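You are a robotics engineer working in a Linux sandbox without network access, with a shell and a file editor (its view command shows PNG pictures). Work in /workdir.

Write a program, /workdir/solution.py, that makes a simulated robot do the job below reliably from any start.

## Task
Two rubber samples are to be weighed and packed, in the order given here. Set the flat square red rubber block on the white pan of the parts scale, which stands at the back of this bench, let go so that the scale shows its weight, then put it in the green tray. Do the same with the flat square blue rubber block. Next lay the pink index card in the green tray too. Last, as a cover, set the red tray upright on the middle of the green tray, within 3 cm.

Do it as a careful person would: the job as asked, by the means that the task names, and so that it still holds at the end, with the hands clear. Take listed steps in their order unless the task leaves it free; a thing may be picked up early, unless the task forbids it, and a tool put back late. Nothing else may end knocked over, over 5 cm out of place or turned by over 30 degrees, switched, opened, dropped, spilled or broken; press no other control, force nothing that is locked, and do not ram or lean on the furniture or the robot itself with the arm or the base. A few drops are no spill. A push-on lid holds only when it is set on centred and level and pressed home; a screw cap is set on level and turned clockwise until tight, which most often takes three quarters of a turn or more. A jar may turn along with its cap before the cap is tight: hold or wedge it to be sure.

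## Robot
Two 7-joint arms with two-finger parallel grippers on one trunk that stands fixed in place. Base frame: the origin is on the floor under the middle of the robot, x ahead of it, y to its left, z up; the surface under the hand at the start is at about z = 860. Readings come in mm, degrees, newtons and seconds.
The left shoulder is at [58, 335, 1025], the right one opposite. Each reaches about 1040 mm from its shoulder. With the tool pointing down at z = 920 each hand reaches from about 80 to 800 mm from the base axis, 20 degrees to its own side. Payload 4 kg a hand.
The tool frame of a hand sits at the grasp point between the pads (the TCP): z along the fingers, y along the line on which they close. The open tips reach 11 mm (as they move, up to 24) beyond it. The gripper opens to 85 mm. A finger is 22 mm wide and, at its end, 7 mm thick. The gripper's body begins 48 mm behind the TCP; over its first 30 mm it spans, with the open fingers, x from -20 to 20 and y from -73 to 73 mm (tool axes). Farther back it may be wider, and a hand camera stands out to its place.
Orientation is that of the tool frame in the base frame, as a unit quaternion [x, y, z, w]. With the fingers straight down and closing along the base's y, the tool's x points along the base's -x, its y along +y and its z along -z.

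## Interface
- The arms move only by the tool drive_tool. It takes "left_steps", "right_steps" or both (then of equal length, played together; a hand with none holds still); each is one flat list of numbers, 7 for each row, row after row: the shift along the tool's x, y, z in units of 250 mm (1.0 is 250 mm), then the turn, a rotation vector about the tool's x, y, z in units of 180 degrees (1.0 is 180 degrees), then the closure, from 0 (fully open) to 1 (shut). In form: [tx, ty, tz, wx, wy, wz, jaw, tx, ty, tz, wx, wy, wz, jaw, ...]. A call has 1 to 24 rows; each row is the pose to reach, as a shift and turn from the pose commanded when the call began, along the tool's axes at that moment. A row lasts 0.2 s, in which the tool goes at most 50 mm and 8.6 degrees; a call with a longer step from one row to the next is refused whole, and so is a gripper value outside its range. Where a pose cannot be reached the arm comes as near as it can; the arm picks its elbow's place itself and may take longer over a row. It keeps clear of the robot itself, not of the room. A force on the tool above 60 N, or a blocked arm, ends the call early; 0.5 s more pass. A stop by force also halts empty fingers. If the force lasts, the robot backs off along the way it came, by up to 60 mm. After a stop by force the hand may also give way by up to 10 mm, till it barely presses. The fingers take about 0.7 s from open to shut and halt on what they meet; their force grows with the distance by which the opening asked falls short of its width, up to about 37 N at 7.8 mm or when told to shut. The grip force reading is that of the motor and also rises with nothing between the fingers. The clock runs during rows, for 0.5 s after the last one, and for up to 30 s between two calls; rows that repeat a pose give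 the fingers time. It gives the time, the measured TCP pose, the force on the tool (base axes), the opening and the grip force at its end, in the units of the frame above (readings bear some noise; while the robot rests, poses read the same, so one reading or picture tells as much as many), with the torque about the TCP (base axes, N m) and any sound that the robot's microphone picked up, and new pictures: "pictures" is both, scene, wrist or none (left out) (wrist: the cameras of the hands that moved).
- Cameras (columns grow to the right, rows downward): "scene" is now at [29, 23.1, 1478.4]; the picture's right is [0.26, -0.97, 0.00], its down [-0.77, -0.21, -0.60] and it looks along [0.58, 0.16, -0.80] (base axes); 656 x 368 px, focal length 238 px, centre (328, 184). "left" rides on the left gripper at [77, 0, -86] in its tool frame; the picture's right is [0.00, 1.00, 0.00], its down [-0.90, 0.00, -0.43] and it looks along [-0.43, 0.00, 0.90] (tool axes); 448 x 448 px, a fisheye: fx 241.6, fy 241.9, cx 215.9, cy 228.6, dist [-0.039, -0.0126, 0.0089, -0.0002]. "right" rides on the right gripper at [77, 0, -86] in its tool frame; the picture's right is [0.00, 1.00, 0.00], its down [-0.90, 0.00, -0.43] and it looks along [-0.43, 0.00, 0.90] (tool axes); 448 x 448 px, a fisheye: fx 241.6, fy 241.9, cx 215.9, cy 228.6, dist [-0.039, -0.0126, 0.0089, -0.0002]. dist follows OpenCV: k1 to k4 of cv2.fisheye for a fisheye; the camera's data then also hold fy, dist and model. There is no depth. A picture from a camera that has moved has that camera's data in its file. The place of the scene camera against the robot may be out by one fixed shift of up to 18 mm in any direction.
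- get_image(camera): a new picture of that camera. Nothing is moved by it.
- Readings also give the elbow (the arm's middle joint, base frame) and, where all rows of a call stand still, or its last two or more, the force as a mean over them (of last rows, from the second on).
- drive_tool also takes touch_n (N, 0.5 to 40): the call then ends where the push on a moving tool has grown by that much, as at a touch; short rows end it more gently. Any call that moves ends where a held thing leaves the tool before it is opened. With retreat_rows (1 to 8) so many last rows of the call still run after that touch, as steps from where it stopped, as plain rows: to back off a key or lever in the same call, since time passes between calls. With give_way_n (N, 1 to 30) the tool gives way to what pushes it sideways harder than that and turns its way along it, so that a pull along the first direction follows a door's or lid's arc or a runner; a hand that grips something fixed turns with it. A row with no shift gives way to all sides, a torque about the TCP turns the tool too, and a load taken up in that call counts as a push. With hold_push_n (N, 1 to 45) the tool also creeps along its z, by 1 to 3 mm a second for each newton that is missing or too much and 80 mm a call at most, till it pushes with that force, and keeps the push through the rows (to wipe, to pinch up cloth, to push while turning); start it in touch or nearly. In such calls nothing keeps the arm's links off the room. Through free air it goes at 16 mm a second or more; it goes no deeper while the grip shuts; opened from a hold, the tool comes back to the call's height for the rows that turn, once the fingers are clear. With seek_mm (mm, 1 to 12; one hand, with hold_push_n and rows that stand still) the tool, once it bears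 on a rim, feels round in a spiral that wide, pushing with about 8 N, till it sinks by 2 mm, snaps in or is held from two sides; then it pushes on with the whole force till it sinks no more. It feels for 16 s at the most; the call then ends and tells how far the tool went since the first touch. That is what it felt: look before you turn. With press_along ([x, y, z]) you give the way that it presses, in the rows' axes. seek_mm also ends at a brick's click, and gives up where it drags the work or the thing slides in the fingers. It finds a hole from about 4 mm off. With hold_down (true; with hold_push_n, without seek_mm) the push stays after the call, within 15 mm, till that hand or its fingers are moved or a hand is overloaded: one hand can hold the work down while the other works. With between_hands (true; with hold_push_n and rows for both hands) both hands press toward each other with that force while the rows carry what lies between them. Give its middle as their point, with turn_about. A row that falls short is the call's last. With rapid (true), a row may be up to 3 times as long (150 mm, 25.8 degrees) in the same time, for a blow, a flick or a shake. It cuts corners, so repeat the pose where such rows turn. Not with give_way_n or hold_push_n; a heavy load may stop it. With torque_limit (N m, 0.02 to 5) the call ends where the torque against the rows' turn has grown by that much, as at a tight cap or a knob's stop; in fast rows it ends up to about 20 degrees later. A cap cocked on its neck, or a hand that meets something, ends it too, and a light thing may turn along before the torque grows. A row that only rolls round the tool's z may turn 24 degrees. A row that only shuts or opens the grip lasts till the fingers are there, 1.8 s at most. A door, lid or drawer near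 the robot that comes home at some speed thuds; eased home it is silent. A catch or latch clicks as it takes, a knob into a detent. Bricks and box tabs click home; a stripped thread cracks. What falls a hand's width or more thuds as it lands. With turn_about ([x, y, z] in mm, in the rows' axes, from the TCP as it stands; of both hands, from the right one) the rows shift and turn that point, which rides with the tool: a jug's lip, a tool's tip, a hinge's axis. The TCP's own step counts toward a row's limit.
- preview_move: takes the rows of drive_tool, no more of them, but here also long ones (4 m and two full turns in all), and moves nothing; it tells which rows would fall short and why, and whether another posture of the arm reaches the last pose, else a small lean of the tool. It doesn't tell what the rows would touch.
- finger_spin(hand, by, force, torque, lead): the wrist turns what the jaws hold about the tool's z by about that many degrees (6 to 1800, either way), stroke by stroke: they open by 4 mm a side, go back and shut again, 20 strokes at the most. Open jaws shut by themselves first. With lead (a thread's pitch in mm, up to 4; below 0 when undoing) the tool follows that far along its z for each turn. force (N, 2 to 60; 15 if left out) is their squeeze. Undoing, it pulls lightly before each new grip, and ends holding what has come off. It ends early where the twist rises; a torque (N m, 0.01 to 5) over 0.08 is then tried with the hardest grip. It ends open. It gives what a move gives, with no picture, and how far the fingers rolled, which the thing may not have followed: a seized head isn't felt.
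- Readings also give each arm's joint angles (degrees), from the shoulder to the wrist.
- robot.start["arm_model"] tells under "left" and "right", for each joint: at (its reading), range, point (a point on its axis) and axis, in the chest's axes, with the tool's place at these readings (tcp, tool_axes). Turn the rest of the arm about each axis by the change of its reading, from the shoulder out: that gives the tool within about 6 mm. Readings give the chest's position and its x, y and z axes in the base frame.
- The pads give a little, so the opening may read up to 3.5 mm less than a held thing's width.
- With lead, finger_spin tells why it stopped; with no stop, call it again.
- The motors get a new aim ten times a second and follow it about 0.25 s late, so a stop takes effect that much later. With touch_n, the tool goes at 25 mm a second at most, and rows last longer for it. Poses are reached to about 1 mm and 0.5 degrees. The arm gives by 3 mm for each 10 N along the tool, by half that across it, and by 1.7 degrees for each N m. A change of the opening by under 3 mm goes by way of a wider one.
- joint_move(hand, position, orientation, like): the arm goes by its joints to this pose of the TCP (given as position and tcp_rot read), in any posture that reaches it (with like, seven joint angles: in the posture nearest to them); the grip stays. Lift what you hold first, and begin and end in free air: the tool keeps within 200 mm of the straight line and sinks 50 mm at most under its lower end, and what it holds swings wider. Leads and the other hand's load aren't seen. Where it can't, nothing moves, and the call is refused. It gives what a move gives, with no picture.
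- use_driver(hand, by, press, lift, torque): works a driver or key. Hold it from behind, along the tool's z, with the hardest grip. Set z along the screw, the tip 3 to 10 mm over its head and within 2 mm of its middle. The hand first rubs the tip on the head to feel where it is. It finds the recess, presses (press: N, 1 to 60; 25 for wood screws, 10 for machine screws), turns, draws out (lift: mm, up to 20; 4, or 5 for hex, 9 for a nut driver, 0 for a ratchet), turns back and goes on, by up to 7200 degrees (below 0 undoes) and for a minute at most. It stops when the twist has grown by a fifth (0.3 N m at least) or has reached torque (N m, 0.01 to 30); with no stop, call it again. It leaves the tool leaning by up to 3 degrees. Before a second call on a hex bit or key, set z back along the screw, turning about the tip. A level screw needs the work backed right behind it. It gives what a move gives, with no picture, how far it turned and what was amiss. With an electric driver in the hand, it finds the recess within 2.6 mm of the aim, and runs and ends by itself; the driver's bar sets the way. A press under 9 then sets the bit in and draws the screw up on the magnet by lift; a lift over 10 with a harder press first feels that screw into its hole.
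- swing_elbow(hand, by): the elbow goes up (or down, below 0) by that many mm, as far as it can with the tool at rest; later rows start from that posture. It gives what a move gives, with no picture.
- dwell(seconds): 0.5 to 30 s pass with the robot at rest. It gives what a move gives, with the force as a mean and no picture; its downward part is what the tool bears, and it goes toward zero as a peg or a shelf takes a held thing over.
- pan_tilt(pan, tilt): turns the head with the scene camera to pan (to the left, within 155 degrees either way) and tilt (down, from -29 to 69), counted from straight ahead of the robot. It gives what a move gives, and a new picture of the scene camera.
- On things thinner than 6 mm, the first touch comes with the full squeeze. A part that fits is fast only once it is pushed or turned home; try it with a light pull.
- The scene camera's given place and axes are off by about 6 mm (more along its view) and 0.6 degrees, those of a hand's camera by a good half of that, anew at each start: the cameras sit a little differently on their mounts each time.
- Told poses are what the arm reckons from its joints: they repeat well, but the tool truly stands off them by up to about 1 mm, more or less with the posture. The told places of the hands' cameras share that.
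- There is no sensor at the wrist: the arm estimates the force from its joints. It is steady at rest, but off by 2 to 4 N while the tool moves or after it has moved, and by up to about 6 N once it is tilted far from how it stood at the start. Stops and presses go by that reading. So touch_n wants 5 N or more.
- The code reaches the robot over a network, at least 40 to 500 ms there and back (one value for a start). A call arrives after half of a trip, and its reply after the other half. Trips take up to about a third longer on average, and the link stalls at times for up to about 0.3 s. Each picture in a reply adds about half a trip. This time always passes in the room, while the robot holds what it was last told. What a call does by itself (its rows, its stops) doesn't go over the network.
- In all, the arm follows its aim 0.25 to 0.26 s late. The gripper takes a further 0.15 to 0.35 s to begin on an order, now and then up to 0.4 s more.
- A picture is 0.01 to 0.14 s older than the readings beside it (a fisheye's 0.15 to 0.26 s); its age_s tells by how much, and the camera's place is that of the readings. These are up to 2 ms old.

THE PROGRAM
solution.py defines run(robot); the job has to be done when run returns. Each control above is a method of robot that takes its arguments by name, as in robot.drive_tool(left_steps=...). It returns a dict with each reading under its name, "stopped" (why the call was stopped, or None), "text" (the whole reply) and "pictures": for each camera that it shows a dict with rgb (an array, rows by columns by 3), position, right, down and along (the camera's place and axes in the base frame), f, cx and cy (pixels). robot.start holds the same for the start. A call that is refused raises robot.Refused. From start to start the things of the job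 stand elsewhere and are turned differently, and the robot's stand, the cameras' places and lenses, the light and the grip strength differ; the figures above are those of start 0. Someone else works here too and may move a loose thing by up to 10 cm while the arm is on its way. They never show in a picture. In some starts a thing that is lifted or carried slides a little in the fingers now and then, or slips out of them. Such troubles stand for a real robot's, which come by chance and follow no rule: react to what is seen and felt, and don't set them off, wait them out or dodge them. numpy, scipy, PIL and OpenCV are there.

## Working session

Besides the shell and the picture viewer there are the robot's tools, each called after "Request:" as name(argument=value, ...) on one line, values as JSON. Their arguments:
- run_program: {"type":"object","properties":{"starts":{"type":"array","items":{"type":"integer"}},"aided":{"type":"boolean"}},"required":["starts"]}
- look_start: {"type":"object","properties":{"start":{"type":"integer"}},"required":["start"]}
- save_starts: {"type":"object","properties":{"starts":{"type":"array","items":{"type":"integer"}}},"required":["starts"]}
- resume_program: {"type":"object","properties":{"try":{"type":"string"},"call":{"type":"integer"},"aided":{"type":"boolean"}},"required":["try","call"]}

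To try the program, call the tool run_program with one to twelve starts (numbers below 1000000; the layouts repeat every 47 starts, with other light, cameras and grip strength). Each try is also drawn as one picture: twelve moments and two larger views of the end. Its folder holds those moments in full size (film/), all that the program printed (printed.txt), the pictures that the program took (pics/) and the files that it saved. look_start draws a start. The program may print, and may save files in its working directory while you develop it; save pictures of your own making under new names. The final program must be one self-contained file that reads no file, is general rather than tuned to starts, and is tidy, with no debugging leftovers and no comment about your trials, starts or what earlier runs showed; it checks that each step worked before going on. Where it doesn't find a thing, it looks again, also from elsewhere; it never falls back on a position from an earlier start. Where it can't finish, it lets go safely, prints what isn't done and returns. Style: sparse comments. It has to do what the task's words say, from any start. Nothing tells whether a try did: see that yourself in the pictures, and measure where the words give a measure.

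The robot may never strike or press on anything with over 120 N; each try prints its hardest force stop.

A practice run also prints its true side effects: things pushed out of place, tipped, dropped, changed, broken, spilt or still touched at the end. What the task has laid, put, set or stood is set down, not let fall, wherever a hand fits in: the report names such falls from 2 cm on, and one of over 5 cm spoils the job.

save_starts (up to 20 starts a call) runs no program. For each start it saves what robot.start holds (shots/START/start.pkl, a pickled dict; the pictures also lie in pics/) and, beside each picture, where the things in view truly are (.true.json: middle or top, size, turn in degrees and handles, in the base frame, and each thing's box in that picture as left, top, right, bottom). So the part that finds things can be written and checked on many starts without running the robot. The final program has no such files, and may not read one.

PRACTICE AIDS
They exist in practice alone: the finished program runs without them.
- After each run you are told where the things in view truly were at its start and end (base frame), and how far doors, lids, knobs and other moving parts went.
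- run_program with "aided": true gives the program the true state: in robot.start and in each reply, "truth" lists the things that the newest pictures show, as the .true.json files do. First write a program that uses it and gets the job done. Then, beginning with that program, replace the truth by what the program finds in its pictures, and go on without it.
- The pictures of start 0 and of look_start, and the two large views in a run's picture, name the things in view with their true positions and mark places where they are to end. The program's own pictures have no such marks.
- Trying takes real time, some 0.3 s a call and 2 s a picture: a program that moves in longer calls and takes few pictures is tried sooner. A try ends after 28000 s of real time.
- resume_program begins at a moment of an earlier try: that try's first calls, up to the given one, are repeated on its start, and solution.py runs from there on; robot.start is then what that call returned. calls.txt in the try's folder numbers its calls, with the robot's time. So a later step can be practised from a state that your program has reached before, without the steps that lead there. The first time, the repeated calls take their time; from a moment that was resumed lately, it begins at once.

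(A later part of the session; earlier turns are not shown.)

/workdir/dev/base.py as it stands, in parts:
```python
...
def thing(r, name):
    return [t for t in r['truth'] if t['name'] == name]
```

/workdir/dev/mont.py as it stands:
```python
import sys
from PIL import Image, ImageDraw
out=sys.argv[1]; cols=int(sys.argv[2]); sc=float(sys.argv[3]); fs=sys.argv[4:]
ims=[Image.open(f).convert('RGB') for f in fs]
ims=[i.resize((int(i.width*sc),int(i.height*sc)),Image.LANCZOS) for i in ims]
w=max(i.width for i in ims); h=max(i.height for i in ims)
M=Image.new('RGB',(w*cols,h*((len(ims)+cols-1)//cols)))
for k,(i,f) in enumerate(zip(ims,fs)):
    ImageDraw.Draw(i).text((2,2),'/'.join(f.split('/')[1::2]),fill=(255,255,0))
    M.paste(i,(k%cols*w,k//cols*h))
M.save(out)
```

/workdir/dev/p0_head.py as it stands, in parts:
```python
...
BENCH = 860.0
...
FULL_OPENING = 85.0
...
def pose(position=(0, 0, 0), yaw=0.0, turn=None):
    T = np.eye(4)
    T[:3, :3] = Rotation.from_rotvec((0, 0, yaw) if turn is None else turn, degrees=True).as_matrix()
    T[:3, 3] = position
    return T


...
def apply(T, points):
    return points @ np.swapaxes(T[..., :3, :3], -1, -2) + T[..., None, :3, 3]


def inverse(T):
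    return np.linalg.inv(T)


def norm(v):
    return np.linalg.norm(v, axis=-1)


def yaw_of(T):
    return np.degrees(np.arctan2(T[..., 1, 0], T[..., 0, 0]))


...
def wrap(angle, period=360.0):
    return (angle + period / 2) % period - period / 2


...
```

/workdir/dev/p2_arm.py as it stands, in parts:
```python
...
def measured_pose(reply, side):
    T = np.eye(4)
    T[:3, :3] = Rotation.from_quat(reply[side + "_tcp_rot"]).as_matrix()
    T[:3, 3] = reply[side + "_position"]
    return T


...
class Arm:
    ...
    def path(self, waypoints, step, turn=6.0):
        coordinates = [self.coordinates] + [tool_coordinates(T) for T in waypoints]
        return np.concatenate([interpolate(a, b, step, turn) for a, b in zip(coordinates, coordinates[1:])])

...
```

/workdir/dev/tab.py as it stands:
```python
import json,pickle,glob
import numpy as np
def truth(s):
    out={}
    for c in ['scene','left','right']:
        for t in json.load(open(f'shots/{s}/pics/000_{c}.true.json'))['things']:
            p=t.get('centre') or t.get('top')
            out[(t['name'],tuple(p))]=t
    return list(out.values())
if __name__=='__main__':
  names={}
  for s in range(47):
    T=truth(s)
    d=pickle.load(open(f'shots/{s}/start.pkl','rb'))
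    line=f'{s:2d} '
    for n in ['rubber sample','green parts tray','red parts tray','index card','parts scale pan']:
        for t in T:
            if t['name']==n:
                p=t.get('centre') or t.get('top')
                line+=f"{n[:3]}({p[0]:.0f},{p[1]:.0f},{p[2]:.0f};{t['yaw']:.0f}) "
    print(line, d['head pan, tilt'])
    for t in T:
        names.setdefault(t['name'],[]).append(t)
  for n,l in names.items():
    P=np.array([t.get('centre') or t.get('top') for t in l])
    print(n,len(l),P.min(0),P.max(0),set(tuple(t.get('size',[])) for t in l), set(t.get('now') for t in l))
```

Request:
run_program(starts=[21], aided=true)

```text
start 21: the program ran to its end; ended at 47 s after 25 calls; force stops 0; side effects: none; picture: runs/006_start21/film.png
truly, at the start (base frame, mm): rubber sample middle [708.0, 213.0, 868.0], turned -72.0 degrees; parts scale pan top [485.0, -255.0, 898.0], turned 180.0 degrees; green parts tray middle [671.0, 66.0, 877.0], turned 69.0 degrees; rubber sample middle [335.0, 136.0, 868.0], turned 87.0 degrees; index card middle [509.0, 238.0, 861.0], turned -36.0 degrees; red parts tray middle [414.0, -65.0, 877.0], turned 13.0 degrees; parts scale power switch middle [358.0, -188.0, 927.0], turned to 44.0 degrees (shut 0.0, open 44.0); parts scale tare button middle [305.0, -189.0, 917.0], slid to -0.0 (shut 0.0, open 3.0); parts scale load cell middle [485.0, -255.0, 895.0], slid to 0.0 (shut -1.0, open 4.0); parts scale hold button middle [252.0, -189.0, 917.0], slid to -0.0 (shut 0.0, open 3.0); nose cone middle [240.0, -68.0, 897.0], turned 177.0 degrees; servo tester pulse dial middle [693.0, -186.0, 921.0], turned to 0.0 degrees (shut 0.0, open 100.0); parts scale cord middle [295.0, -414.0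, 874.0]; parts scale plug middle [285.0, -496.0, 960.0], turned 180.0 degrees; servo tester middle [770.0, -230.0, 920.0], turned 180.0 degrees; servo tester power switch middle [773.0, -180.0, 920.0], turned to -0.0 degrees (shut 0.0, open 44.0)
truly, at the end (base frame, mm): rubber sample middle [708.0, 213.0, 868.0], turned -72.0 degrees; parts scale pan top [485.0, -255.0, 898.0], turned 180.0 degrees; green parts tray middle [671.0, 66.0, 877.0], turned 69.0 degrees; rubber sample middle [335.0, 136.0, 868.0], turned 87.0 degrees; index card middle [509.0, 238.0, 861.0], turned -36.0 degrees; red parts tray middle [414.0, -65.0, 877.0], turned 13.0 degrees; parts scale plug middle [285.0, -496.0, 960.0], turned 180.0 degrees; servo middle [920.0, -78.0, 878.0], turned -178.0 degrees; rubber sample middle [1210.0, -78.0, 868.0], turned -177.0 degrees; servo middle [840.0, -78.0, 878.0], turned -173.0 degrees; parts scale cord middle [295.0, -414.0, 874.0]; battery pack middle [1320.0, -51.0, 871.0], turned 178.0 degrees; hardness tester zero button middle [972.0, -178.0, 877.0], slid to -0.0 (shut 0.0, open 3.0); servo middle [760.0, -78.0, 878.0], turned 175.0 degrees; hardness tester ram middle [1015.0, -215.0, 1015.0], slid to 0.0 (shut 0.0, open 46.0)
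truly, parts that move: parts scale power switch turns from 0 (shut) to 44 (open) degrees: 44 at the start, 44 to 44 on the way, 44 at the end; parts scale tare button slides from 0 (shut) to 3 (open) mm: -0 at the start, -0 to -0 on the way, -0 at the end; parts scale load cell slides from -1 (shut) to 4 (open) mm: 0 at the start, 0 to 0 on the way, 0 at the end; parts scale hold button slides from 0 (shut) to 3 (open) mm: -0 at the start, -0 to -0 on the way, -0 at the end; servo tester pulse dial turns from 0 (shut) to 100 (open) degrees: 0 at the start, 0 to 0 on the way, 0 at the end; servo tester power switch turns from 0 (shut) to 44 (open) degrees: -0 at the start, -0 to -0 on the way, -0 at the end; preparation bench spare motor drawer slides from 0 (shut) to 328 (open) mm: 0 at the start, 0 to 0 on the way, 0 at the end; hardness tester zero button slides from 0 (shut) to 3 (open) mm: -0 at the start, -0 to -0 on the way, -0 at the end
[300.5, -580.3, 1199.4] [-39.6, 5.2, 8.1, 72.8, -1.0, 102.0, 137.4]
[400, 170, 1090, 70, 0, 0] 16.8 [400.7, 169.6, 1090.5] D 533 [19.9, 9.1, -6.1, 88.4, 0.9, 82.6, 83.9] [123.2, 313.1, 1440.0] None
[400, -130, 1100, 150, 0, 0] 21.0 [399.4, -129.6, 1100.5] D 691 [54.6, 38.2, 3.5, 41.8, -2.3, 99.8, -22.6] [215.1, 121.1, 1355.0] None
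[380, 170, 1060, 250, 0, 0] 25.8 [382.3, 170.4, 1061.0] D 500 [47.3, 7.2, 24.2, 96.5, -2.9, 76.9, -92.3] [102.1, 293.0, 1442.0] None
[640, 130, 1070, 180, 20, 0] 29.8 [640.1, 130.7, 1069.6] D 616 [32.0, 28.8, 16.4, 67.9, -1.5, 65.3, -18.7] [237.0, 226.1, 1392.0] None
dict_keys(['stopped', 'text', 'taken', 'truth', 'pictures'])
aside 33.8 [301.8, 481.5, 1150.7] D 519 [6.3, -6.0, 34.2, 91.9, 3.2, 93.0, 8.5] [20.9, 341.0, 1444.1] None
every row is in reach 0.6187002658843994
far 721 41.2 [1018.1, 220.1, 951.3] D 720 [14.1, 72.0, 29.3, 24.9, -24.4, 30.9, -4.3] [451.0, 238.0, 1152.0] None
(np.float64(1.0268855020958882), 0.32548319451522845) head pan, tilt: [0.0, 52.1]
every row is in reach 1.1631674766540527
far 731 42.8 [1027.4, 218.8, 950.8] D 731 [11.9, 76.2, 31.1, 13.8, -23.8, 37.4, -8.0] [462.0, 252.2, 1122.0] None
(np.float64(0.5232803846798502), 0.25701435199131717) head pan, tilt: [0.0, 52.1]
every row is in reach 0.4967458248138428
far 736 44.2 [1032.7, 218.5, 951.7] D 736 [9.5, 80.3, 32.6, 2.7, -23.0, 43.0, -11.6] [471.2, 268.1, 1092.1] None
(np.float64(0.5347318677899056), 0.2306424801891153) head pan, tilt: [0.0, 52.1]
left hand would fall short: row 1 (row 1: joint 4 at its end (1 is at the shoulder); short by 4.0 mm and 0.0 degrees; no clear posture reaches the last pose from here; it does with the tool turned by [0.0, -30.0, 0.0] degrees about the base axes) 0.5944042205810547
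far 740 45.5 [1033.6, 217.6, 951.1] D 736 [9.2, 81.0, 33.1, 1.3, -22.7, 43.4, -12.1] [472.2, 269.1, 1087.0] None
(np.float64(3.1559137312528613), 0.3254831945152218) head pan, tilt: [0.0, 52.1]
left hand would fall short: row 1 (row 1: joint 4 at its end (1 is at the shoulder); short by 7.0 mm and 0.0 degrees; no clear posture reaches the last pose from here; it does with the tool turned by [0.0, -30.0, 0.0] degrees about the base axes) 0.5261304378509521
far 744 46.6 [1033.6, 217.8, 951.8] D 736 [9.2, 80.9, 33.1, 1.3, -22.8, 43.4, -12.1] [472.0, 269.2, 1088.0] None
(np.float64(7.125558444422759), 0.36358484046969664) head pan, tilt: [0.0, 52.1]
```

```bash
cd /workdir; ls runs/006_start21; python3 dev/mont.py dev/m.png 3 1.2 $(ls runs/006_start21/pics/*_left.png | tail -4) $(ls runs/006_start21/pics/*_scene.png | tail -1)
```

```text
calls.txt
film
film.png
log.pkl
pics
printed.txt
solution.py
```

View /workdir/dev/m.png

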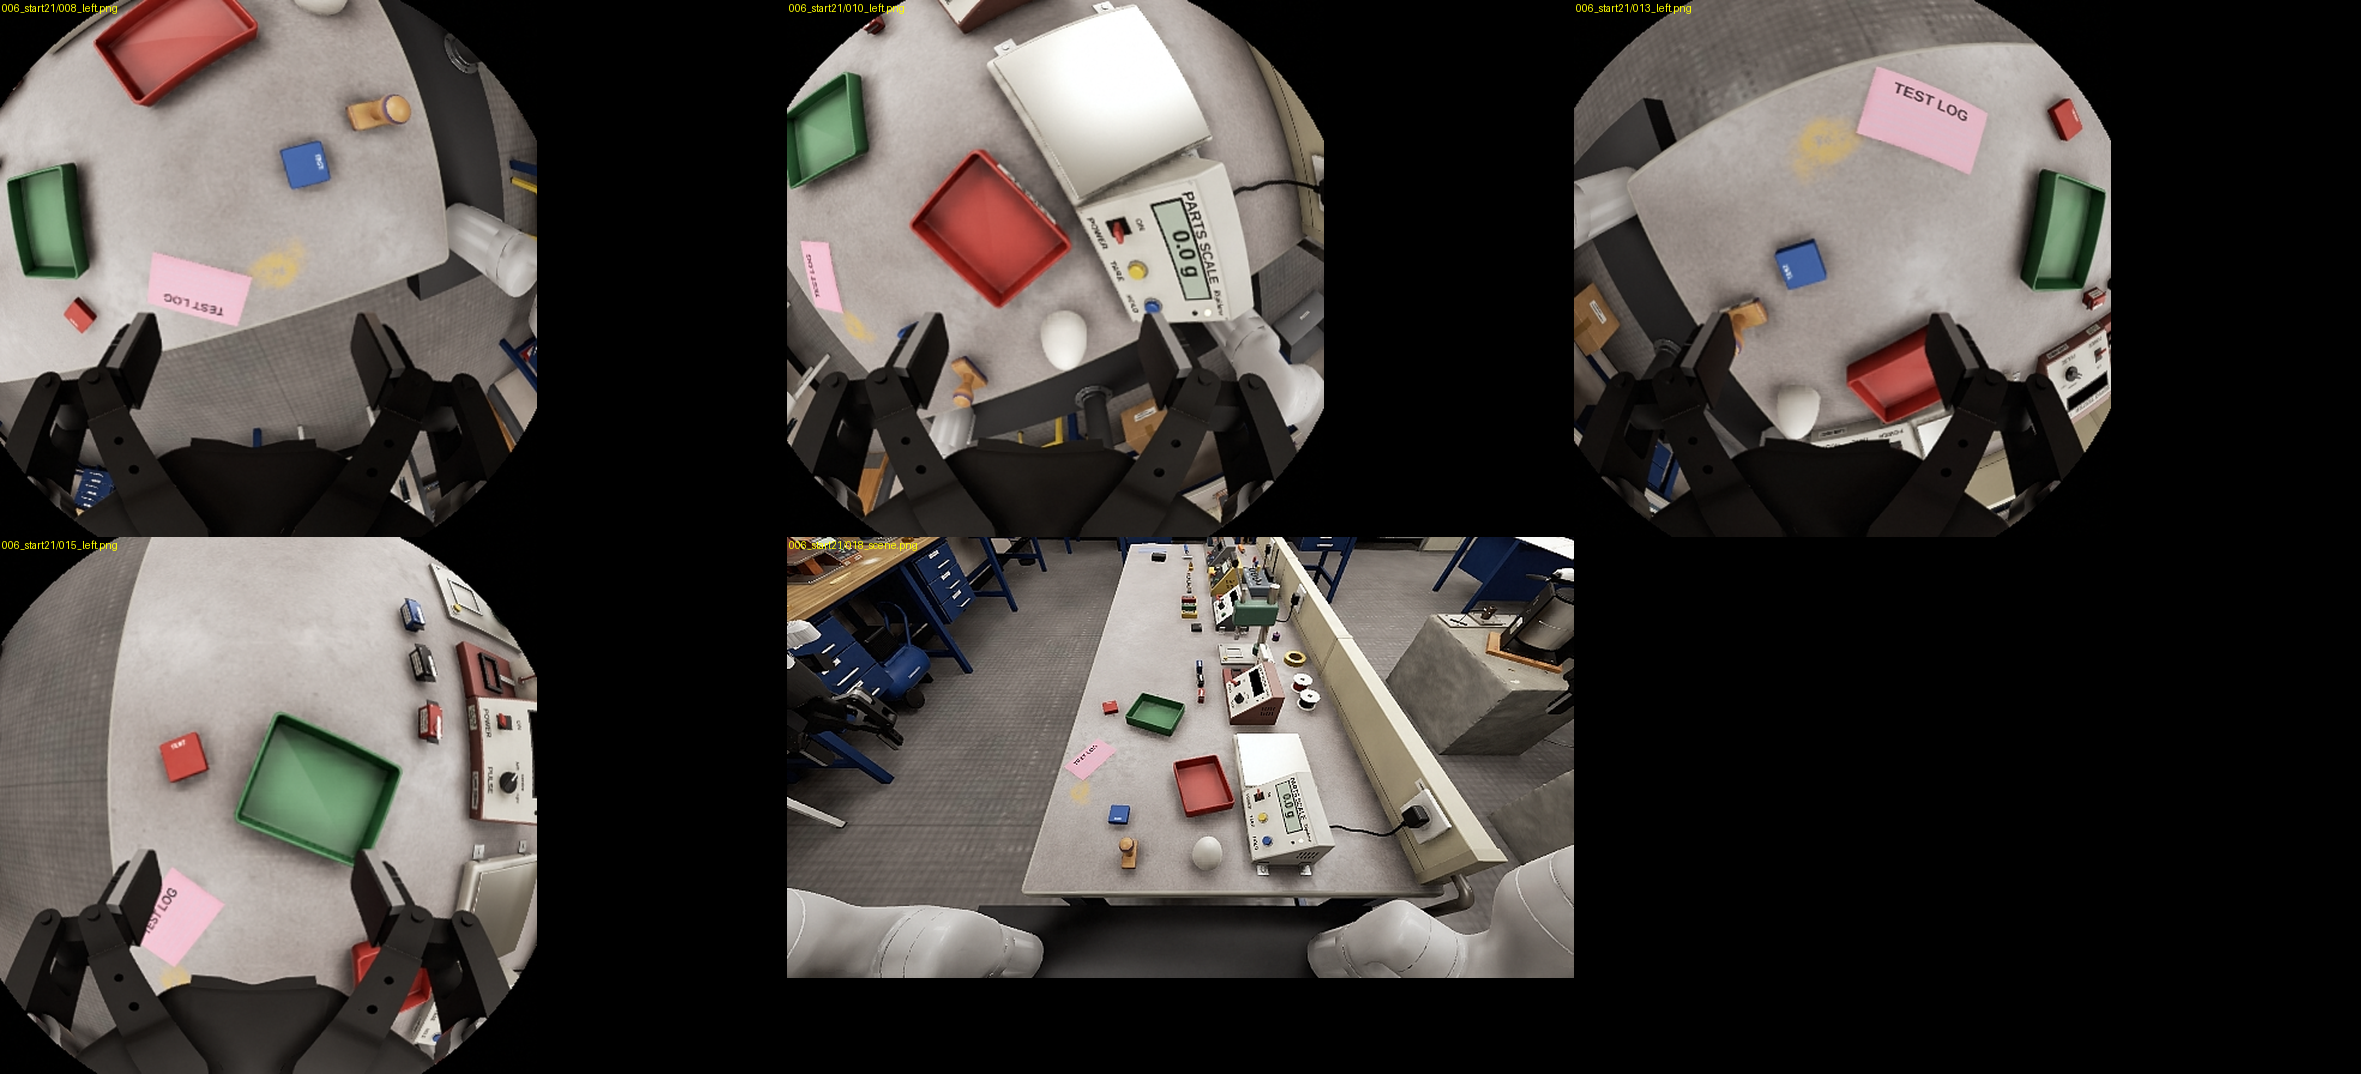

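```bash
cd /workdir; cat > dev/col.py <<'E'
exec(open('dev/p0_head.py').read())
import pickle, sys
sys.path.insert(0,'dev')
from tab import truth
def proj(pic,P):
    R=np.array([pic['right'],pic['down'],pic['along']]); c=(P-pic['position'])@R.T
    r=norm(c[...,:2]); 
    if 'dist' in pic:
        th=np.arctan2(r,c[...,2]); k=pic['dist']; d=th*(1+k[0]*th**2+k[1]*th**4+k[2]*th**6+k[3]*th**8)
    else: d=r/c[...,2]
    return c[...,:2]*(d/r)[...,None]*pic['f']+[pic['cx'],pic['cy']]
def samp(pic,P):
    uv=proj(pic,P).round().astype(int); h,w=pic['rgb'].shape[:2]
    ok=(uv[:,0]>=0)&(uv[:,0]<w)&(uv[:,1]>=0)&(uv[:,1]<h)
    return pic['rgb'][uv[ok,1],uv[ok,0]].astype(float)
rows={}
for s in range(47):
    d=pickle.load(open(f'shots/{s}/start.pkl','rb')); T=truth(s)
    for cam,pic in d['pictures'].items():
        g=np.array([[x,y,860] for x in range(250,900,10) for y in range(-100,280,10)],float)
        c=samp(pic,g); c=c[(c.max(1)>60)]; c=c[(np.ptp(c,axis=1)/c.max(1))<0.35]; c=c[c.sum(1)>0.75*np.percentile(c.sum(1),75)]; wb=np.median(c,0)
        rows.setdefault(('table',cam),[]).append([*wb,wb[0]/wb[1],wb[2]/wb[1],s])
        for t in T:
            n=t['name']
            if n=='rubber sample': n='redb' if t['centre'][0]>540 else 'blueb'
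            if n in('redb','blueb','index card','green parts tray','red parts tray'):
                sz=t['size']; z=863 if 'tray' in n else 860+sz[2]
                P=np.array([[a*sz[0],b*sz[1],0] for a in np.linspace(-.3,.3,7) for b in np.linspace(-.3,.3,7)])
                P=apply(pose([*t['centre'][:2],z],t['yaw']),P)
            elif n in('parts scale tare button','parts scale hold button'): P=np.array(t['handles'],float)
            elif n=='rubber stamp': P=np.array([t['centre']],float)+[0,0,30]
            else: continue
            c=samp(pic,P)
            if len(c)<len(P) or np.percentile(c.max(1),10)<60: continue
            m=np.median(c,0)/wb
            hsv=cv2.cvtColor(m[None,None].astype(np.float32),cv2.COLOR_RGB2HSV)[0,0]
            if cam=='scene' and 'button' in n: continue
            rows.setdefault((n,cam=='scene'),[]).append([wrap(hsv[0]-120)+120 if n!='index card' else hsv[0],hsv[1],hsv[2],((m[0]+m[2])/2-m[1]),min(m[0],m[2])-m[1],s])
np.set_printoptions(precision=2,suppress=True,linewidth=200)
for k,v in sorted(rows.items(),key=str):
    v=np.array(v); print(k,len(v),*[np.percentile(v[:,i],[0,5,50,95,100]) for i in range(5 if k[0] in('table','index card') else 3)])
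v=np.array(rows[('index card',False)]); print(v[np.argsort(v[:,3])[:8]])
v=np.array(rows[('index card',True)]); print(v[np.argsort(v[:,3])[:5]])
E
python3 dev/col.py
```

```text
('blueb', False) 88 [213.67 214.86 218.07 219.93 225.53] [0.39 0.52 0.59 0.63 0.67] [0.81 0.86 0.94 1.02 1.06]
('blueb', True) 38 [194.94 215.37 218.93 239.96 257.73] [0.01 0.11 0.56 0.62 0.68] [0.7  0.76 0.91 0.99 1.02]
('green parts tray', False) 55 [127.29 130.5  136.25 142.89 145.05] [0.18 0.22 0.28 0.37 0.39] [0.76 0.81 0.87 0.91 0.92]
('green parts tray', True) 35 [115.78 129.05 134.91 141.77 144.11] [0.2  0.22 0.28 0.32 0.34] [0.71 0.74 0.82 0.88 0.88]
('index card', False) 94 [  0.   257.21 321.61 331.86 334.02] [0.   0.05 0.11 0.16 0.18] [1.   1.1  1.18 1.3  1.32] [0.   0.04 0.11 0.15 0.17] [-0.04  0.02  0.08  0.12  0.13]
('index card', True) 47 [226.04 281.97 325.31 333.8  334.96] [0.05 0.07 0.13 0.16 0.17] [1.09 1.1  1.19 1.28 1.29] [0.02 0.06 0.13 0.15 0.16] [-0.01  0.05  0.09  0.11  0.12]
('parts scale hold button', False) 59 [150.13 214.21 218.88 220.84 221.67] [0.02 0.22 0.58 0.66 0.67] [0.67 0.78 0.91 1.02 1.18]
('parts scale tare button', False) 63 [50.06 52.13 53.79 66.53 71.9 ] [0.06 0.16 0.5  0.58 0.61] [0.79 1.02 1.11 1.2  1.2 ]
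('red parts tray', False) 91 [-0.75  1.59  4.11  6.14  6.59] [0.25 0.32 0.46 0.59 0.61] [0.93 0.97 1.02 1.08 1.11]
('red parts tray', True) 47 [0.06 1.85 3.88 5.67 6.35] [0.36 0.39 0.47 0.54 0.56] [0.93 0.94 0.99 1.02 1.08]
('redb', False) 58 [  1.11   2.93   4.75   6.67 175.91] [0.02 0.37 0.48 0.55 0.56] [0.36 1.   1.05 1.12 1.15]
('redb', True) 44 [-52.48 -10.56   4.12   9.8  284.76] [0.   0.01 0.48 0.55 0.58] [0.61 0.89 1.03 1.06 1.09]
('rubber stamp', False) 92 [-3.84 34.86 39.09 42.2  52.7 ] [0.2  0.29 0.37 0.45 0.48] [0.56 1.   1.06 1.14 1.2 ]
('rubber stamp', True) 44 [  2.28  12.92  27.9   40.8  274.48] [0.   0.02 0.29 0.48 0.55] [0.41 0.47 0.88 1.08 1.18]
('table', 'left') 47 [166.  177.5 206.  232.7 254. ] [165.  170.  199.  228.1 254. ] [157.  165.6 194.  238.7 254. ] [0.97 0.99 1.03 1.09 1.12] [0.92 0.94 0.98 1.02 1.06]
('table', 'right') 47 [153.  169.6 198.  235.8 252. ] [141.  162.  190.  229.4 243. ] [135.  154.2 187.  222.1 231. ] [0.99 1.   1.03 1.09 1.09] [0.92 0.94 0.97 1.02 1.04]
('table', 'scene') 47 [164.5 175.  201.  236.  243. ] [162. 171. 197. 226. 237.] [150.  168.3 192.  224.4 229. ] [0.96 0.97 1.02 1.08 1.18] [0.91 0.93 0.98 1.02 1.06]
[[  0.     0.     1.     0.     0.    19.  ]
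 [215.56   0.08   1.1    0.01  -0.04  14.  ]
 [  9.48   0.07   1.13   0.03  -0.01  42.  ]
 [244.4    0.05   1.05   0.03   0.     3.  ]
 [258.83   0.06   1.12   0.04   0.02  15.  ]
 [261.08   0.05   1.15   0.04   0.02   9.  ]
 [269.45   0.05   1.13   0.04   0.03   5.  ]
 [254.5    0.07   1.09   0.05   0.02  38.  ]]
[[226.04   0.05   1.11   0.02  -0.01   1.  ]
 [286.82   0.05   1.09   0.05   0.05  24.  ]
 [272.46   0.06   1.1    0.05   0.04  20.  ]
 [279.89   0.09   1.1    0.08   0.06   2.  ]
 [309.03   0.08   1.12   0.08   0.07  15.  ]]
```

```bash
cd /workdir; python3 dev/mont.py dev/m.png 4 1 shots/{19,14,42,9}/pics/000_left.png shots/{19,14,42,9}/pics/000_right.png
```

```text
(no output)
```

View /workdir/dev/m.png

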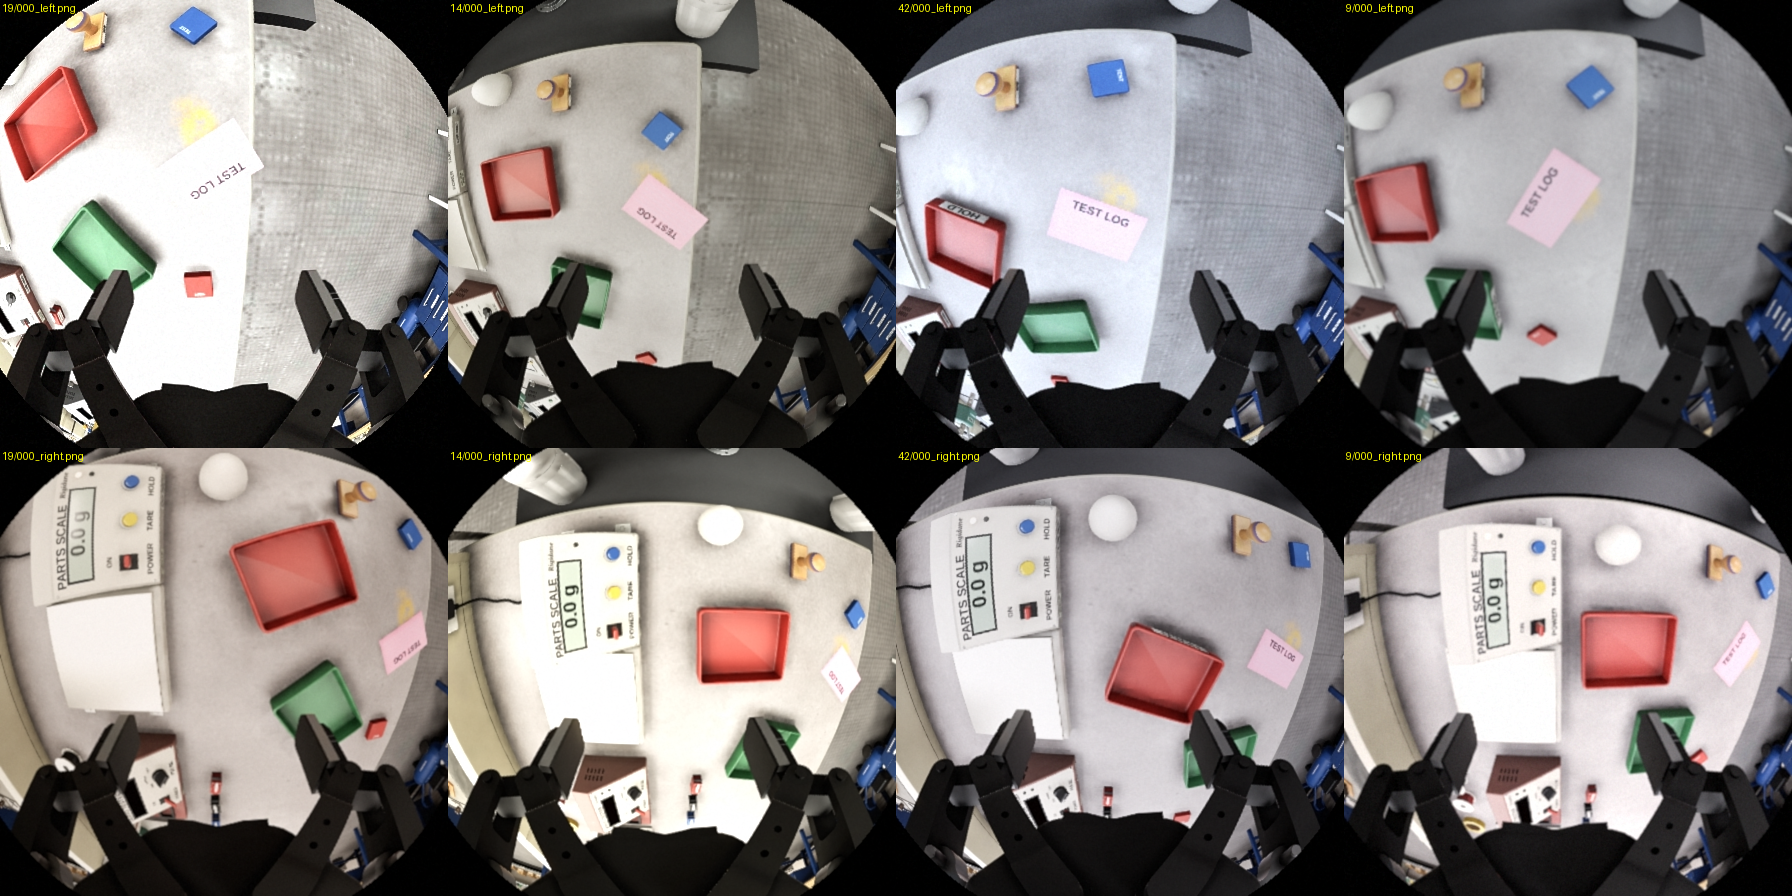

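```bash
cd /workdir; cat > dev/p1_see.py <<'E'
# ---------------------------------------------------------------- shapes

def box_corners(low, high):
    return np.array(list(itertools.product(*zip(low, high))), float)


def box_points(low, high, spacing):
    """Points spread over the surface of a box."""
    axes = [np.linspace(a, b, 1 + math.ceil((b - a) / spacing)) for a, b in zip(low, high)]
    points = np.stack(np.meshgrid(*axes), -1).reshape(-1, 3)
    return points[(np.isclose(points, low) | np.isclose(points, high)).any(1)]


def box_distance(points, low, high):
    beyond = np.maximum(np.asarray(low) - points, points - np.asarray(high))
    return norm(np.maximum(beyond, 0)) + np.minimum(beyond.max(-1), 0)


def tip_reach(opening):
    """How far the fingertips stand out beyond the TCP."""
    return math.sqrt(57.15 ** 2 - (opening / 2 - 5) ** 2) - 32.1


def finger_boxes(opening):
    """Boxes round one finger and its linkage, in the tool's frame."""
    y, z = opening / 2, tip_reach(opening)
    return [((-11, y, z - 14), (11, y + 7.5, z)),
            ((-11, y, z - 26), (11, y + 11, z - 14)),
            ((-13, y, z - 38), (13, y + 16, z - 26)),
            ((-18, y * 0.8, z - 60), (18, y + 31, z - 38)),
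            ((-20, 0, -100), (20, 62 + y / 4, z - 60))]


def hand_boxes(opening):
    finger = finger_boxes(opening)
    mirrored = [((a[0], -b[1], a[2]), (b[0], -a[1], b[2])) for a, b in finger]
    palm, camera, wrist = ((-36, -40, -150), (36, 40, -66)), ((35, -24, -130), (102, 24, -68)), \
        ((-47, -47, -300), (82, 47, -150))
    return finger + mirrored + [palm, camera, wrist]


class Thing:
    """A box-shaped part of the job. Its frame sits in the middle of its underside, x along its length."""

    def __init__(self, name, colour, size, corner=0.0, wall=0.0):
        self.name, self.colour, self.size, self.wall = name, colour, np.array(size, float), wall
        self.low, self.high = self.size * (-0.5, -0.5, 0), self.size * (0.5, 0.5, 1)
        self.middle = self.size * (0, 0, 0.5)
        self.period = 90.0 if size[0] == size[1] else 180.0
        angles = np.radians(np.arange(4)[:, None] * 90 + (np.array([0, 45, 90]) if corner else 45)).ravel()
        signs = np.repeat([[1, 1], [-1, 1], [-1, -1], [1, -1]], len(angles) // 4, 0)
        ring = signs * (self.high[:2] - corner) + corner * np.column_stack([np.cos(angles), np.sin(angles)])
        self.vertices = np.array([[x, y, z] for z in (0, size[2]) for x, y in ring])
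        self.points = box_points(self.low, self.high, 16)
        self.pose = None

    def distance(self, points, T=None):
        local = apply(inverse(self.pose if T is None else T), points)
        distance = box_distance(local, self.low, self.high)
        if self.wall:
            hollow = box_distance(local, self.low + self.wall, self.high + (-self.wall, -self.wall, 500))
            distance = np.maximum(distance, -hollow)
        return distance


# ---------------------------------------------------------------- seeing

COLOURS = {  # lowest hue, highest hue, least saturation, and the mix of channels that sets it off from grey
    "red": (-18, 16, 0.24, (1, -0.5, -0.5)),
    "blue": (200, 240, 0.26, (-0.7, -0.3, 1)),
    "green": (95, 175, 0.14, (-0.6, 1, -0.4)),
    "yellow": (44, 78, 0.2, (0.5, 0.5, -1)),
    "pink": (235, 348, 0.03, (0.9, -1, 0.7)),
}


def small_motion(x):
    return pose(x[:3], turn=x[3:])


class View:
    """A picture and its camera. Colours are scaled so that the bench is (1, 1, 1)."""

    def __init__(self, picture, correction, tool=None, opening=FULL_OPENING):
        self.picture, self.correction = picture, correction
        self.told = np.eye(4)
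        self.told[:3] = np.column_stack([picture[k] for k in ("right", "down", "along", "position")])
        self.told[:3, :3] = Rotation.from_matrix(self.told[:3, :3]).as_matrix()
        self.focal = np.array([picture["f"], picture.get("fy", picture["f"])])
        self.centre = np.array([picture["cx"], picture["cy"]])
        self.distortion = picture.get("dist")
        self.raw = np.asarray(picture["rgb"], np.float32)
        self.shape = self.raw.shape[:2]
        self.blocked = self.blind_parts(tool, opening)
        self.image = self.raw / self.bench_colour()
        self.hsv = cv2.cvtColor(cv2.GaussianBlur(self.image, (0, 0), 0.8), cv2.COLOR_RGB2HSV)
        self.masks = {}

    @property
    def camera(self):
        return self.told @ small_motion(self.correction)

    def project(self, points, camera=None):
        camera = self.camera if camera is None else camera
        local = (points - camera[:3, 3]) @ camera[:3, :3]
        off_axis = np.maximum(norm(local[..., :2]), 1e-9)
        angle = np.minimum(np.arctan2(off_axis, local[..., 2]), 1.45)
        radius = np.tan(angle) if self.distortion is None else self.distort(angle)
        return local[..., :2] * (radius / off_axis)[..., None] * self.focal + self.centre

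    def distort(self, angle):
        return angle * (1 + sum(k * angle ** (2 * i + 2) for i, k in enumerate(self.distortion)))

    def on_plane(self, pixels, height):
        """Where the rays through the pixels meet a level plane."""
        offset = (np.asarray(pixels, float) - self.centre) / self.focal
        radius = np.maximum(norm(offset), 1e-9)
        angles = np.linspace(0, 1.45, 300)
        angle = np.arctan(radius) if self.distortion is None else np.interp(radius, self.distort(angles), angles)
        rays = np.concatenate([offset * (np.sin(angle) / radius)[..., None], np.cos(angle)[..., None]], -1)
        camera = self.camera
        rays = rays @ camera[:3, :3].T
        return camera[:3, 3] + rays * ((height - camera[2, 3]) / np.minimum(rays[..., 2], -0.02))[..., None]

    def sample(self, layer, pixels, outside=0, smooth=False):
        return ndimage.map_coordinates(layer, [pixels[..., 1], pixels[..., 0]], order=int(smooth), cval=outside)

    def pixels_per_mm(self, point):
        return self.focal[0] / norm(point - self.camera[:3, 3])

    def silhouette(self, points):
        mask = np.zeros(self.shape, np.uint8)
        cv2.fillConvexPoly(mask, cv2.convexHull(self.project(points).round().astype(np.int32)), 1)
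        return mask > 0

    def blind_parts(self, tool, opening):
        blocked = np.zeros(self.shape, bool)
        if self.distortion is not None:
            blocked |= ndimage.binary_opening(self.raw.max(2) < 14, iterations=3)
        if tool is not None:
            hand = np.zeros(self.shape, bool)
            for low, high in hand_boxes(opening)[:-2]:
                hand |= self.silhouette(apply(tool, box_points(low, high, 20)))
            dark = self.raw.max(2) < 75
            blocked |= ndimage.binary_erosion(hand, iterations=8, border_value=1)
            blocked |= ndimage.binary_dilation(hand, iterations=10) & ndimage.binary_closing(dark, iterations=3)
        return ndimage.binary_dilation(blocked, iterations=3)

    def bench_colour(self):
        pixels = np.stack(np.meshgrid(np.arange(0, self.shape[1], 3), np.arange(0, self.shape[0], 3)), -1)
        spots, colours = self.on_plane(pixels, BENCH), self.raw[::3, ::3]
        grey = (np.ptp(colours, axis=-1) < 0.22 * colours.max(-1)) & (colours.max(-1) > 70) & ~self.blocked[::3, ::3]
        near = grey & (np.abs(spots[..., 0] - 650) < 450) & (np.abs(spots[..., 1] - 70) < 230)
        colours = colours[near if near.sum() > 300 else grey]
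        if len(colours) < 50:
            return np.full(3, 200, np.float32)
        brightness = colours.sum(1)
        colours = colours[brightness > 0.72 * np.percentile(brightness, 75)]
        greenish = colours[:, 1] / colours.sum(1)
        return np.median(colours[greenish >= np.percentile(greenish, 35)], 0).astype(np.float32)

    def mask(self, colour):
        if colour not in self.masks:
            lowest, highest, least, _ = COLOURS[colour]
            hue, saturation, value = np.moveaxis(self.hsv, 2, 0)
            mask = ((hue - lowest) % 360 < highest - lowest) & (saturation > least) & (value > 0.22)
            if colour == "pink":
                mask &= (value > 0.9) & (saturation < 0.36)
            self.masks[colour] = (mask & ~self.blocked).astype(np.uint8)
        return self.masks[colour]

    def blobs(self, colour, least_pixels=8):
        mask = self.mask(colour)
        if colour == "pink":
            mask = cv2.morphologyEx(mask, cv2.MORPH_OPEN, np.ones((3, 3), np.uint8))
        mask = cv2.morphologyEx(mask, cv2.MORPH_CLOSE, np.ones((3, 3), np.uint8))
        contours, _ = cv2.findContours(mask, cv2.RETR_EXTERNAL, cv2.CHAIN_APPROX_NONE)
        return [c[:, 0].astype(float) for c in contours if cv2.contourArea(c) >= least_pixels]


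def outline(view, thing, T):
    """Points on the thing's silhouette (in its own frame), their pixels, and outward normals in the picture."""
    origin, corners = view.camera[:3, 3], apply(T, thing.vertices)
    ahead = ((corners - origin) / norm(corners - origin)[:, None]).mean(0)
    across = np.linalg.svd(ahead[None])[2][1:]
    flat = (corners - origin) @ across.T / np.maximum((corners - origin) @ ahead, 1)[:, None]
    first = cv2.convexHull((flat * 1000).astype(np.float32), returnPoints=False)[:, 0]
    second = np.roll(first, -1)
    lengths = norm(view.project(corners[first]) - view.project(corners[second]))
    ends = np.concatenate([[0], np.cumsum(lengths + 1e-6)])
    count = int(np.clip(ends[-1] / 2, 24, 160))
    along = (np.arange(count) + 0.5) / count * ends[-1]
    edge = np.searchsorted(ends, along) - 1
    direction = thing.vertices[second[edge]] - thing.vertices[first[edge]]
    points = thing.vertices[first[edge]] + direction * ((along - ends[edge]) / np.diff(ends)[edge])[:, None]
    pixels = view.project(apply(T, points))
    tangents = view.project(apply(T, points + 0.01 * direction)) - pixels
    normals = tangents[:, ::-1] * (1, -1) / np.maximum(norm(tangents), 1e-9)[:, None]
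    normals *= np.sign(((pixels - pixels.mean(0)) * normals).sum())
    return points, pixels, normals


class Edges:
    """Where the border of the thing's colour really runs, near its silhouette at the pose T."""

    def __init__(self, view, thing, T, span):
        points, pixels, normals = outline(view, thing, T)
        scale = view.pixels_per_mm(T[:3, 3])
        reach = max(2.5, span * scale)
        steps = np.arange(-round(2 * reach) - 6, round(2 * reach) + 7) / 2
        lines = pixels[:, None] + steps[:, None] * normals[:, None]
        inside = view.sample(view.mask(thing.colour), lines) > 0
        blocked = view.sample(view.blocked.astype(np.uint8), lines, outside=1) > 0
        profile = view.sample(view.image @ np.float32(COLOURS[thing.colour][3]), lines, smooth=True)
        fall = -ndimage.gaussian_filter1d(profile, 1.5, axis=1, order=1)
        border = (inside[:, :-12] | inside[:, 2:-10]) & ~inside[:, 12:] & ~blocked[:, 12:] & ~blocked[:, :-12]
        score = border * fall[:, 6:-6] * np.exp(-0.5 * (steps[6:-6] / reach) ** 2)
        row, at = np.arange(len(points)), score.argmax(1) + 6
        before, peak, after = fall[row, at - 1], fall[row, at], fall[row, at + 1]
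        offset = steps[at] + np.clip((after - before) / np.maximum(4 * (2 * peak - before - after), 1e-6), -0.5, 0.5)
        found = score.max(1) > 0.004
        middle = len(steps) // 2
        self.view, self.total = view, len(points)
        self.visible = (~blocked[:, middle - 6:middle + 7].any(1) | found).sum()
        self.tolerance = 0.7 + 0.7 * scale
        self.points, self.normals = points[found], normals[found]
        self.pixels = (pixels + offset[:, None] * normals)[found]

    def errors(self, T, camera=None):
        return ((self.view.project(apply(T, self.points), camera) - self.pixels) * self.normals).sum(1)


def solve(errors, x, sigma, width, rounds=4):
    """Robust least squares with a zero-mean prior of spread sigma. Returns the solution and its spread."""
    x, free = np.array(x, float), np.flatnonzero(sigma)
    prior, steps = np.diag(1 / np.asarray(sigma, float)[free] ** 2), 0.01 * np.eye(len(x))[free]
    for _ in range(rounds):
        e = errors(x)
        J = np.column_stack([(errors(x + step) - e) / 0.01 for step in steps])
        weighted = J.T / (1 + (e / width) ** 2) / width ** 2
        covariance = np.linalg.inv(weighted @ J + prior)
        x[free] -= covariance @ (weighted @ e + prior @ x[free])
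    spread = np.zeros(len(x))
    spread[free] = np.sqrt(np.diag(covariance))
    return x, spread


FLAT = (60, 60, 0, 0, 0, 40)
FREE = (60, 60, 25, 20, 20, 40)


class Sighting:
    """The thing's model fitted to the views, from a guess; sigma is the freedom along and about the given axes."""

    def __init__(self, views, thing, guess, sigma=FLAT, spans=(25, 12, 5, 3), axes=np.eye(3)):
        pivot = np.eye(4)
        pivot[:3, :3], pivot[:3, 3] = axes, apply(guess, thing.middle)[0]
        local = inverse(pivot) @ guess

        def placed(x):
            return pivot @ small_motion(x) @ local

        x = np.zeros(6)
        for span in spans:
            self.edges = [Edges(view, thing, placed(x), span) for view in views]
            width = max(0.8, span * views[-1].pixels_per_mm(pivot[:3, 3]) / 4)
            x, self.spread = solve(lambda x: np.concatenate([e.errors(placed(x)) for e in self.edges]), x, sigma, width)
        self.pose = placed(x)
        agreeing = sum((np.abs(e.errors(self.pose)) < e.tolerance).sum() for e in self.edges)
        visible = sum(e.visible for e in self.edges)
        self.support = agreeing / max(visible, 1)
        self.coverage = agreeing / sum(e.total for e in self.edges)
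        self.uncertainty = max(self.spread[:3].max(), math.radians(self.spread[3:].max()) * thing.size[0] / 2)

    def good(self, uncertainty=2.5):
        return self.support > 0.7 and self.coverage > 0.3 and self.uncertainty < uncertainty


def in_work_area(point):
    return 120 < point[0] < 1120 and -480 < point[1] < 420


def sightings(view, thing, height=BENCH):
    """Fits of the thing, lying flat at that height, to each blob of its colour; the best comes first."""
    found = []
    for contour in view.blobs(thing.colour):
        spots = view.on_plane(contour, height + thing.size[2] * 0.6)
        (x, y), sides, yaw = cv2.minAreaRect(spots[:, :2].astype(np.float32))
        if not in_work_area((x, y)) or not 0.25 < np.prod(sides) / np.prod(thing.size[:2]) < 3.5:
            continue
        fits = [Sighting([view], thing, pose((x, y, height), yaw + turn))
                for turn in np.arange(0, thing.period, 45)]
        found.append(max(fits, key=lambda s: s.support * s.coverage))
    return sorted(found, key=lambda s: -s.support * s.coverage)


E
cat > dev/lib.py <<'E'
import pickle, sys, time, glob, json
sys.path.insert(0,'dev')
from tab import truth
from PIL import Image
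for f in sorted(glob.glob('dev/p[0-9]_*.py')): exec(open(f).read())
np.set_printoptions(precision=2,suppress=True,linewidth=200)
def mk():
    return [Thing('redb','red',(44,44,16),1),Thing('blueb','blue',(44,44,16),1),Thing('index card','pink',(127,76,2)),Thing('green parts tray','green',(150,120,35),6,3),Thing('red parts tray','red',(150,120,35),6,3)]
def true_poses(T):
    out={}
    for t in T:
        n=t['name']
        if n=='rubber sample':
            if t['centre'][0]>1100: continue
            n='redb' if t['centre'][0]>540 else 'blueb'
        if 'yaw' in t and 'centre' in t: out[n]=pose([*t['centre'][:2],t['foot_top_z'][0]],t['yaw'])
        if n=='parts scale pan': out[n]=pose(t['top'],t['yaw'])
    return out
def draw(view,items,sc=1):
    im=cv2.resize(view.raw.astype(np.uint8),None,fx=sc,fy=sc,interpolation=cv2.INTER_CUBIC)
    b=cv2.resize(view.blocked.astype(np.uint8),None,fx=sc,fy=sc)
    cs,_=cv2.findContours(b,cv2.RETR_LIST,cv2.CHAIN_APPROX_NONE); cv2.drawContours(im,cs,-1,(255,160,0),1)
    for th,T in items:
        for u in outline(view,th,T)[1]: cv2.circle(im,tuple(((u+.5)*sc-.5).round().astype(int)),1,(0,255,255),-1)
    return im
def sheet(ims,cols,f='dev/m.png'):
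    h=max(i.shape[0] for i in ims); w=max(i.shape[1] for i in ims)
    M=np.zeros((h*((len(ims)+cols-1)//cols),w*cols,3),np.uint8)
    for k,i in enumerate(ims):
        if i.ndim==2: i=np.dstack([i]*3)
        M[k//cols*h:k//cols*h+i.shape[0],k%cols*w:k%cols*w+i.shape[1]]=i
    Image.fromarray(M).save(f)
E
sed -i 's/return points @ np.swapaxes(T\[..., :3, :3\], -1, -2) + T\[..., None, :3, 3\]/return points @ np.swapaxes(T[..., :3, :3], -1, -2) + (T[:3, 3] if T.ndim == 2 else T[..., None, :3, 3])/' dev/p0_head.py
sed -i 's/apply(guess, thing.middle)\[0\]/apply(guess, thing.middle)/' dev/p1_see.py
cat > dev/t1.py <<'E'
exec(open('dev/lib.py').read())
things=mk(); res={}; t0=time.time(); ims=[]
for s in range(47):
    d=pickle.load(open(f'shots/{s}/start.pkl','rb')); tp=true_poses(truth(s))
    got={t.name:[] for t in things}
    for cam,pic in d['pictures'].items():
        v=View(pic,np.zeros(6),None if cam=='scene' else measured_pose(d,cam)); items=[]
        for th in things:
            for S in sightings(v,th):
                e=S.pose[:3,3]-tp[th.name][:3,3]; ey=wrap(yaw_of(S.pose)-yaw_of(tp[th.name]),th.period)
                if norm(e)<45:
                    res.setdefault((th.name,cam=='scene'),[]).append([S.support,S.coverage,S.uncertainty,norm(e),abs(ey),S.good()])
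                    if S.good(): got[th.name].append(cam); items.append((th,S.pose))
                    if S.good() and (abs(ey)>8 or norm(e)>(30 if cam=='scene' else 14)): print('off',s,cam,th.name,e,round(ey),round(S.support,2),round(S.coverage,2),round(S.uncertainty,1))
                elif S.support>.65 and S.coverage>.3: print('false',s,cam,th.name,S.pose[:2,3],round(S.support,2),round(S.coverage,2),round(S.uncertainty,1))
        if cam=='left' and s in (19,14,42,9,3,5): ims.append(draw(v,items))
    m=[n for n,g in got.items() if not g]
    if m: print(s,'missing',m)
for k,v in sorted(res.items()):
    v=np.array(v); g=v[v[:,5]>0]; print(k,len(v),len(g),'sup',np.percentile(v[:,0],[5,25,50]),'err',np.percentile(g[:,3],[50,95]),'yaw',np.percentile(g[:,4],[50,95]))
print(time.time()-t0); sheet(ims,3)
E
python3 dev/t1.py
```

```text
0 missing ['redb']
off 1 scene redb [33.68 -7.84  0.  ] 9 0.83 0.83 1.7
false 1 right redb [ 876.27 -181.57] 0.77 0.32 1.8
off 2 right blueb [ 6.5  15.83  0.  ] 2 0.72 0.72 0.6
off 2 right index card [ 5.55 17.74  0.  ] -1 0.99 0.99 0.6
2 missing ['green parts tray']
false 4 right redb [ 863.36 -187.1 ] 0.86 0.38 1.7
4 missing ['redb', 'green parts tray', 'red parts tray']
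false 6 right green parts tray [661.18 263.28] 0.74 0.32 1.7
6 missing ['redb', 'green parts tray']
false 7 left redb [ 744.53 -162.77] 0.8 0.38 2.5
off 8 scene redb [ -9.18 -18.07   0.  ] 9 0.76 0.76 1.9
8 missing ['green parts tray', 'red parts tray']
false 9 scene redb [ 947.08 -251.83] 0.67 0.67 1.8
9 missing ['redb']
off 10 right green parts tray [ 16.44 -10.18   0.  ] 0 0.73 0.3 1.0
10 missing ['redb']
11 missing ['blueb']
false 13 right red parts tray [ 701.67 -236.78] 0.7 0.33 0.7
13 missing ['green parts tray']
14 missing ['green parts tray']
off 15 left redb [-0.81 -2.55  0.  ] 9 0.71 0.71 1.4
off 16 left redb [-4.97  1.62  0.  ] -9 0.75 0.73 0.9
16 missing ['blueb']
17 missing ['blueb']
off 18 right green parts tray [15.01 12.58  0.  ] 89 0.86 0.45 0.8
false 21 scene redb [ 870.63 -170.88] 0.67 0.67 2.2
off 21 right index card [  0.06 -17.36   0.  ] 0 0.92 0.92 0.8
false 21 left redb [453.87 -18.59] 1.0 0.48 1.9
21 missing ['redb', 'green parts tray']
off 22 right blueb [ -2.36 -16.81   0.  ] 6 0.71 0.71 0.8
off 22 left redb [-22.11  -1.69   0.  ] 1 1.0 0.45 1.6
22 missing ['green parts tray']
false 24 left redb [ 732.61 -151.39] 0.67 0.4 3.3
24 missing ['redb', 'green parts tray']
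25 missing ['redb', 'green parts tray']
off 26 scene blueb [18.38  5.42  0.  ] 9 0.74 0.74 0.8
26 missing ['redb', 'green parts tray']
27 missing ['redb']
false 28 right redb [ 880.1  -185.34] 0.92 0.35 2.0
off 28 left green parts tray [ 15.65 -12.9    0.  ] 0 0.72 0.53 0.4
28 missing ['redb']
30 missing ['redb']
false 32 right redb [ 647.22 -195.34] 0.65 0.39 1.3
false 32 right redb [ 880.19 -191.96] 0.69 0.33 2.1
34 missing ['redb']
35 missing ['redb', 'green parts tray']
36 missing ['redb']
37 missing ['redb']
off 38 left redb [ 9.42 -2.45  0.  ] -10 0.93 0.48 1.7
38 missing ['green parts tray']
39 missing ['redb', 'green parts tray']
false 40 scene redb [ 874.39 -195.55] 0.67 0.67 1.7
false 40 right redb [ 872.51 -187.96] 0.79 0.35 2.2
off 40 right blueb [-7.75  3.13  0.  ] 45 0.87 0.37 2.0
off 41 scene green parts tray [ 23.15 -20.07   0.  ] 1 0.74 0.74 1.2
42 missing ['redb', 'green parts tray']
43 missing ['green parts tray']
44 missing ['redb']
46 missing ['redb']
('blueb', False) 93 67 sup [0.54 0.69 0.83] err [ 3.96 10.16] yaw [0.74 6.08]
('blueb', True) 47 18 sup [0.43 0.59 0.69] err [17.43 22.71] yaw [0.69 4.3 ]
('green parts tray', False) 85 33 sup [0.36 0.57 0.67] err [ 5.87 19.43] yaw [0.57 2.34]
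('green parts tray', True) 47 14 sup [0.41 0.54 0.65] err [18.71 30.02] yaw [0.37 0.91]
('index card', False) 92 91 sup [0.82 0.97 1.  ] err [4.01 9.96] yaw [0.27 0.8 ]
('index card', True) 46 46 sup [0.96 0.97 1.  ] err [16.2  25.13] yaw [0.27 0.9 ]
('red parts tray', False) 92 49 sup [0.39 0.59 0.71] err [4.76 9.49] yaw [0.33 0.87]
('red parts tray', True) 47 36 sup [0.55 0.7  0.77] err [14.61 26.72] yaw [0.33 0.97]
('redb', False) 45 25 sup [0.53 0.65 0.83] err [ 5.27 10.93] yaw [2.46 8.82]
('redb', True) 45 18 sup [0.5  0.58 0.67] err [16.85 29.86] yaw [3.56 9.06]
44.13595128059387
```

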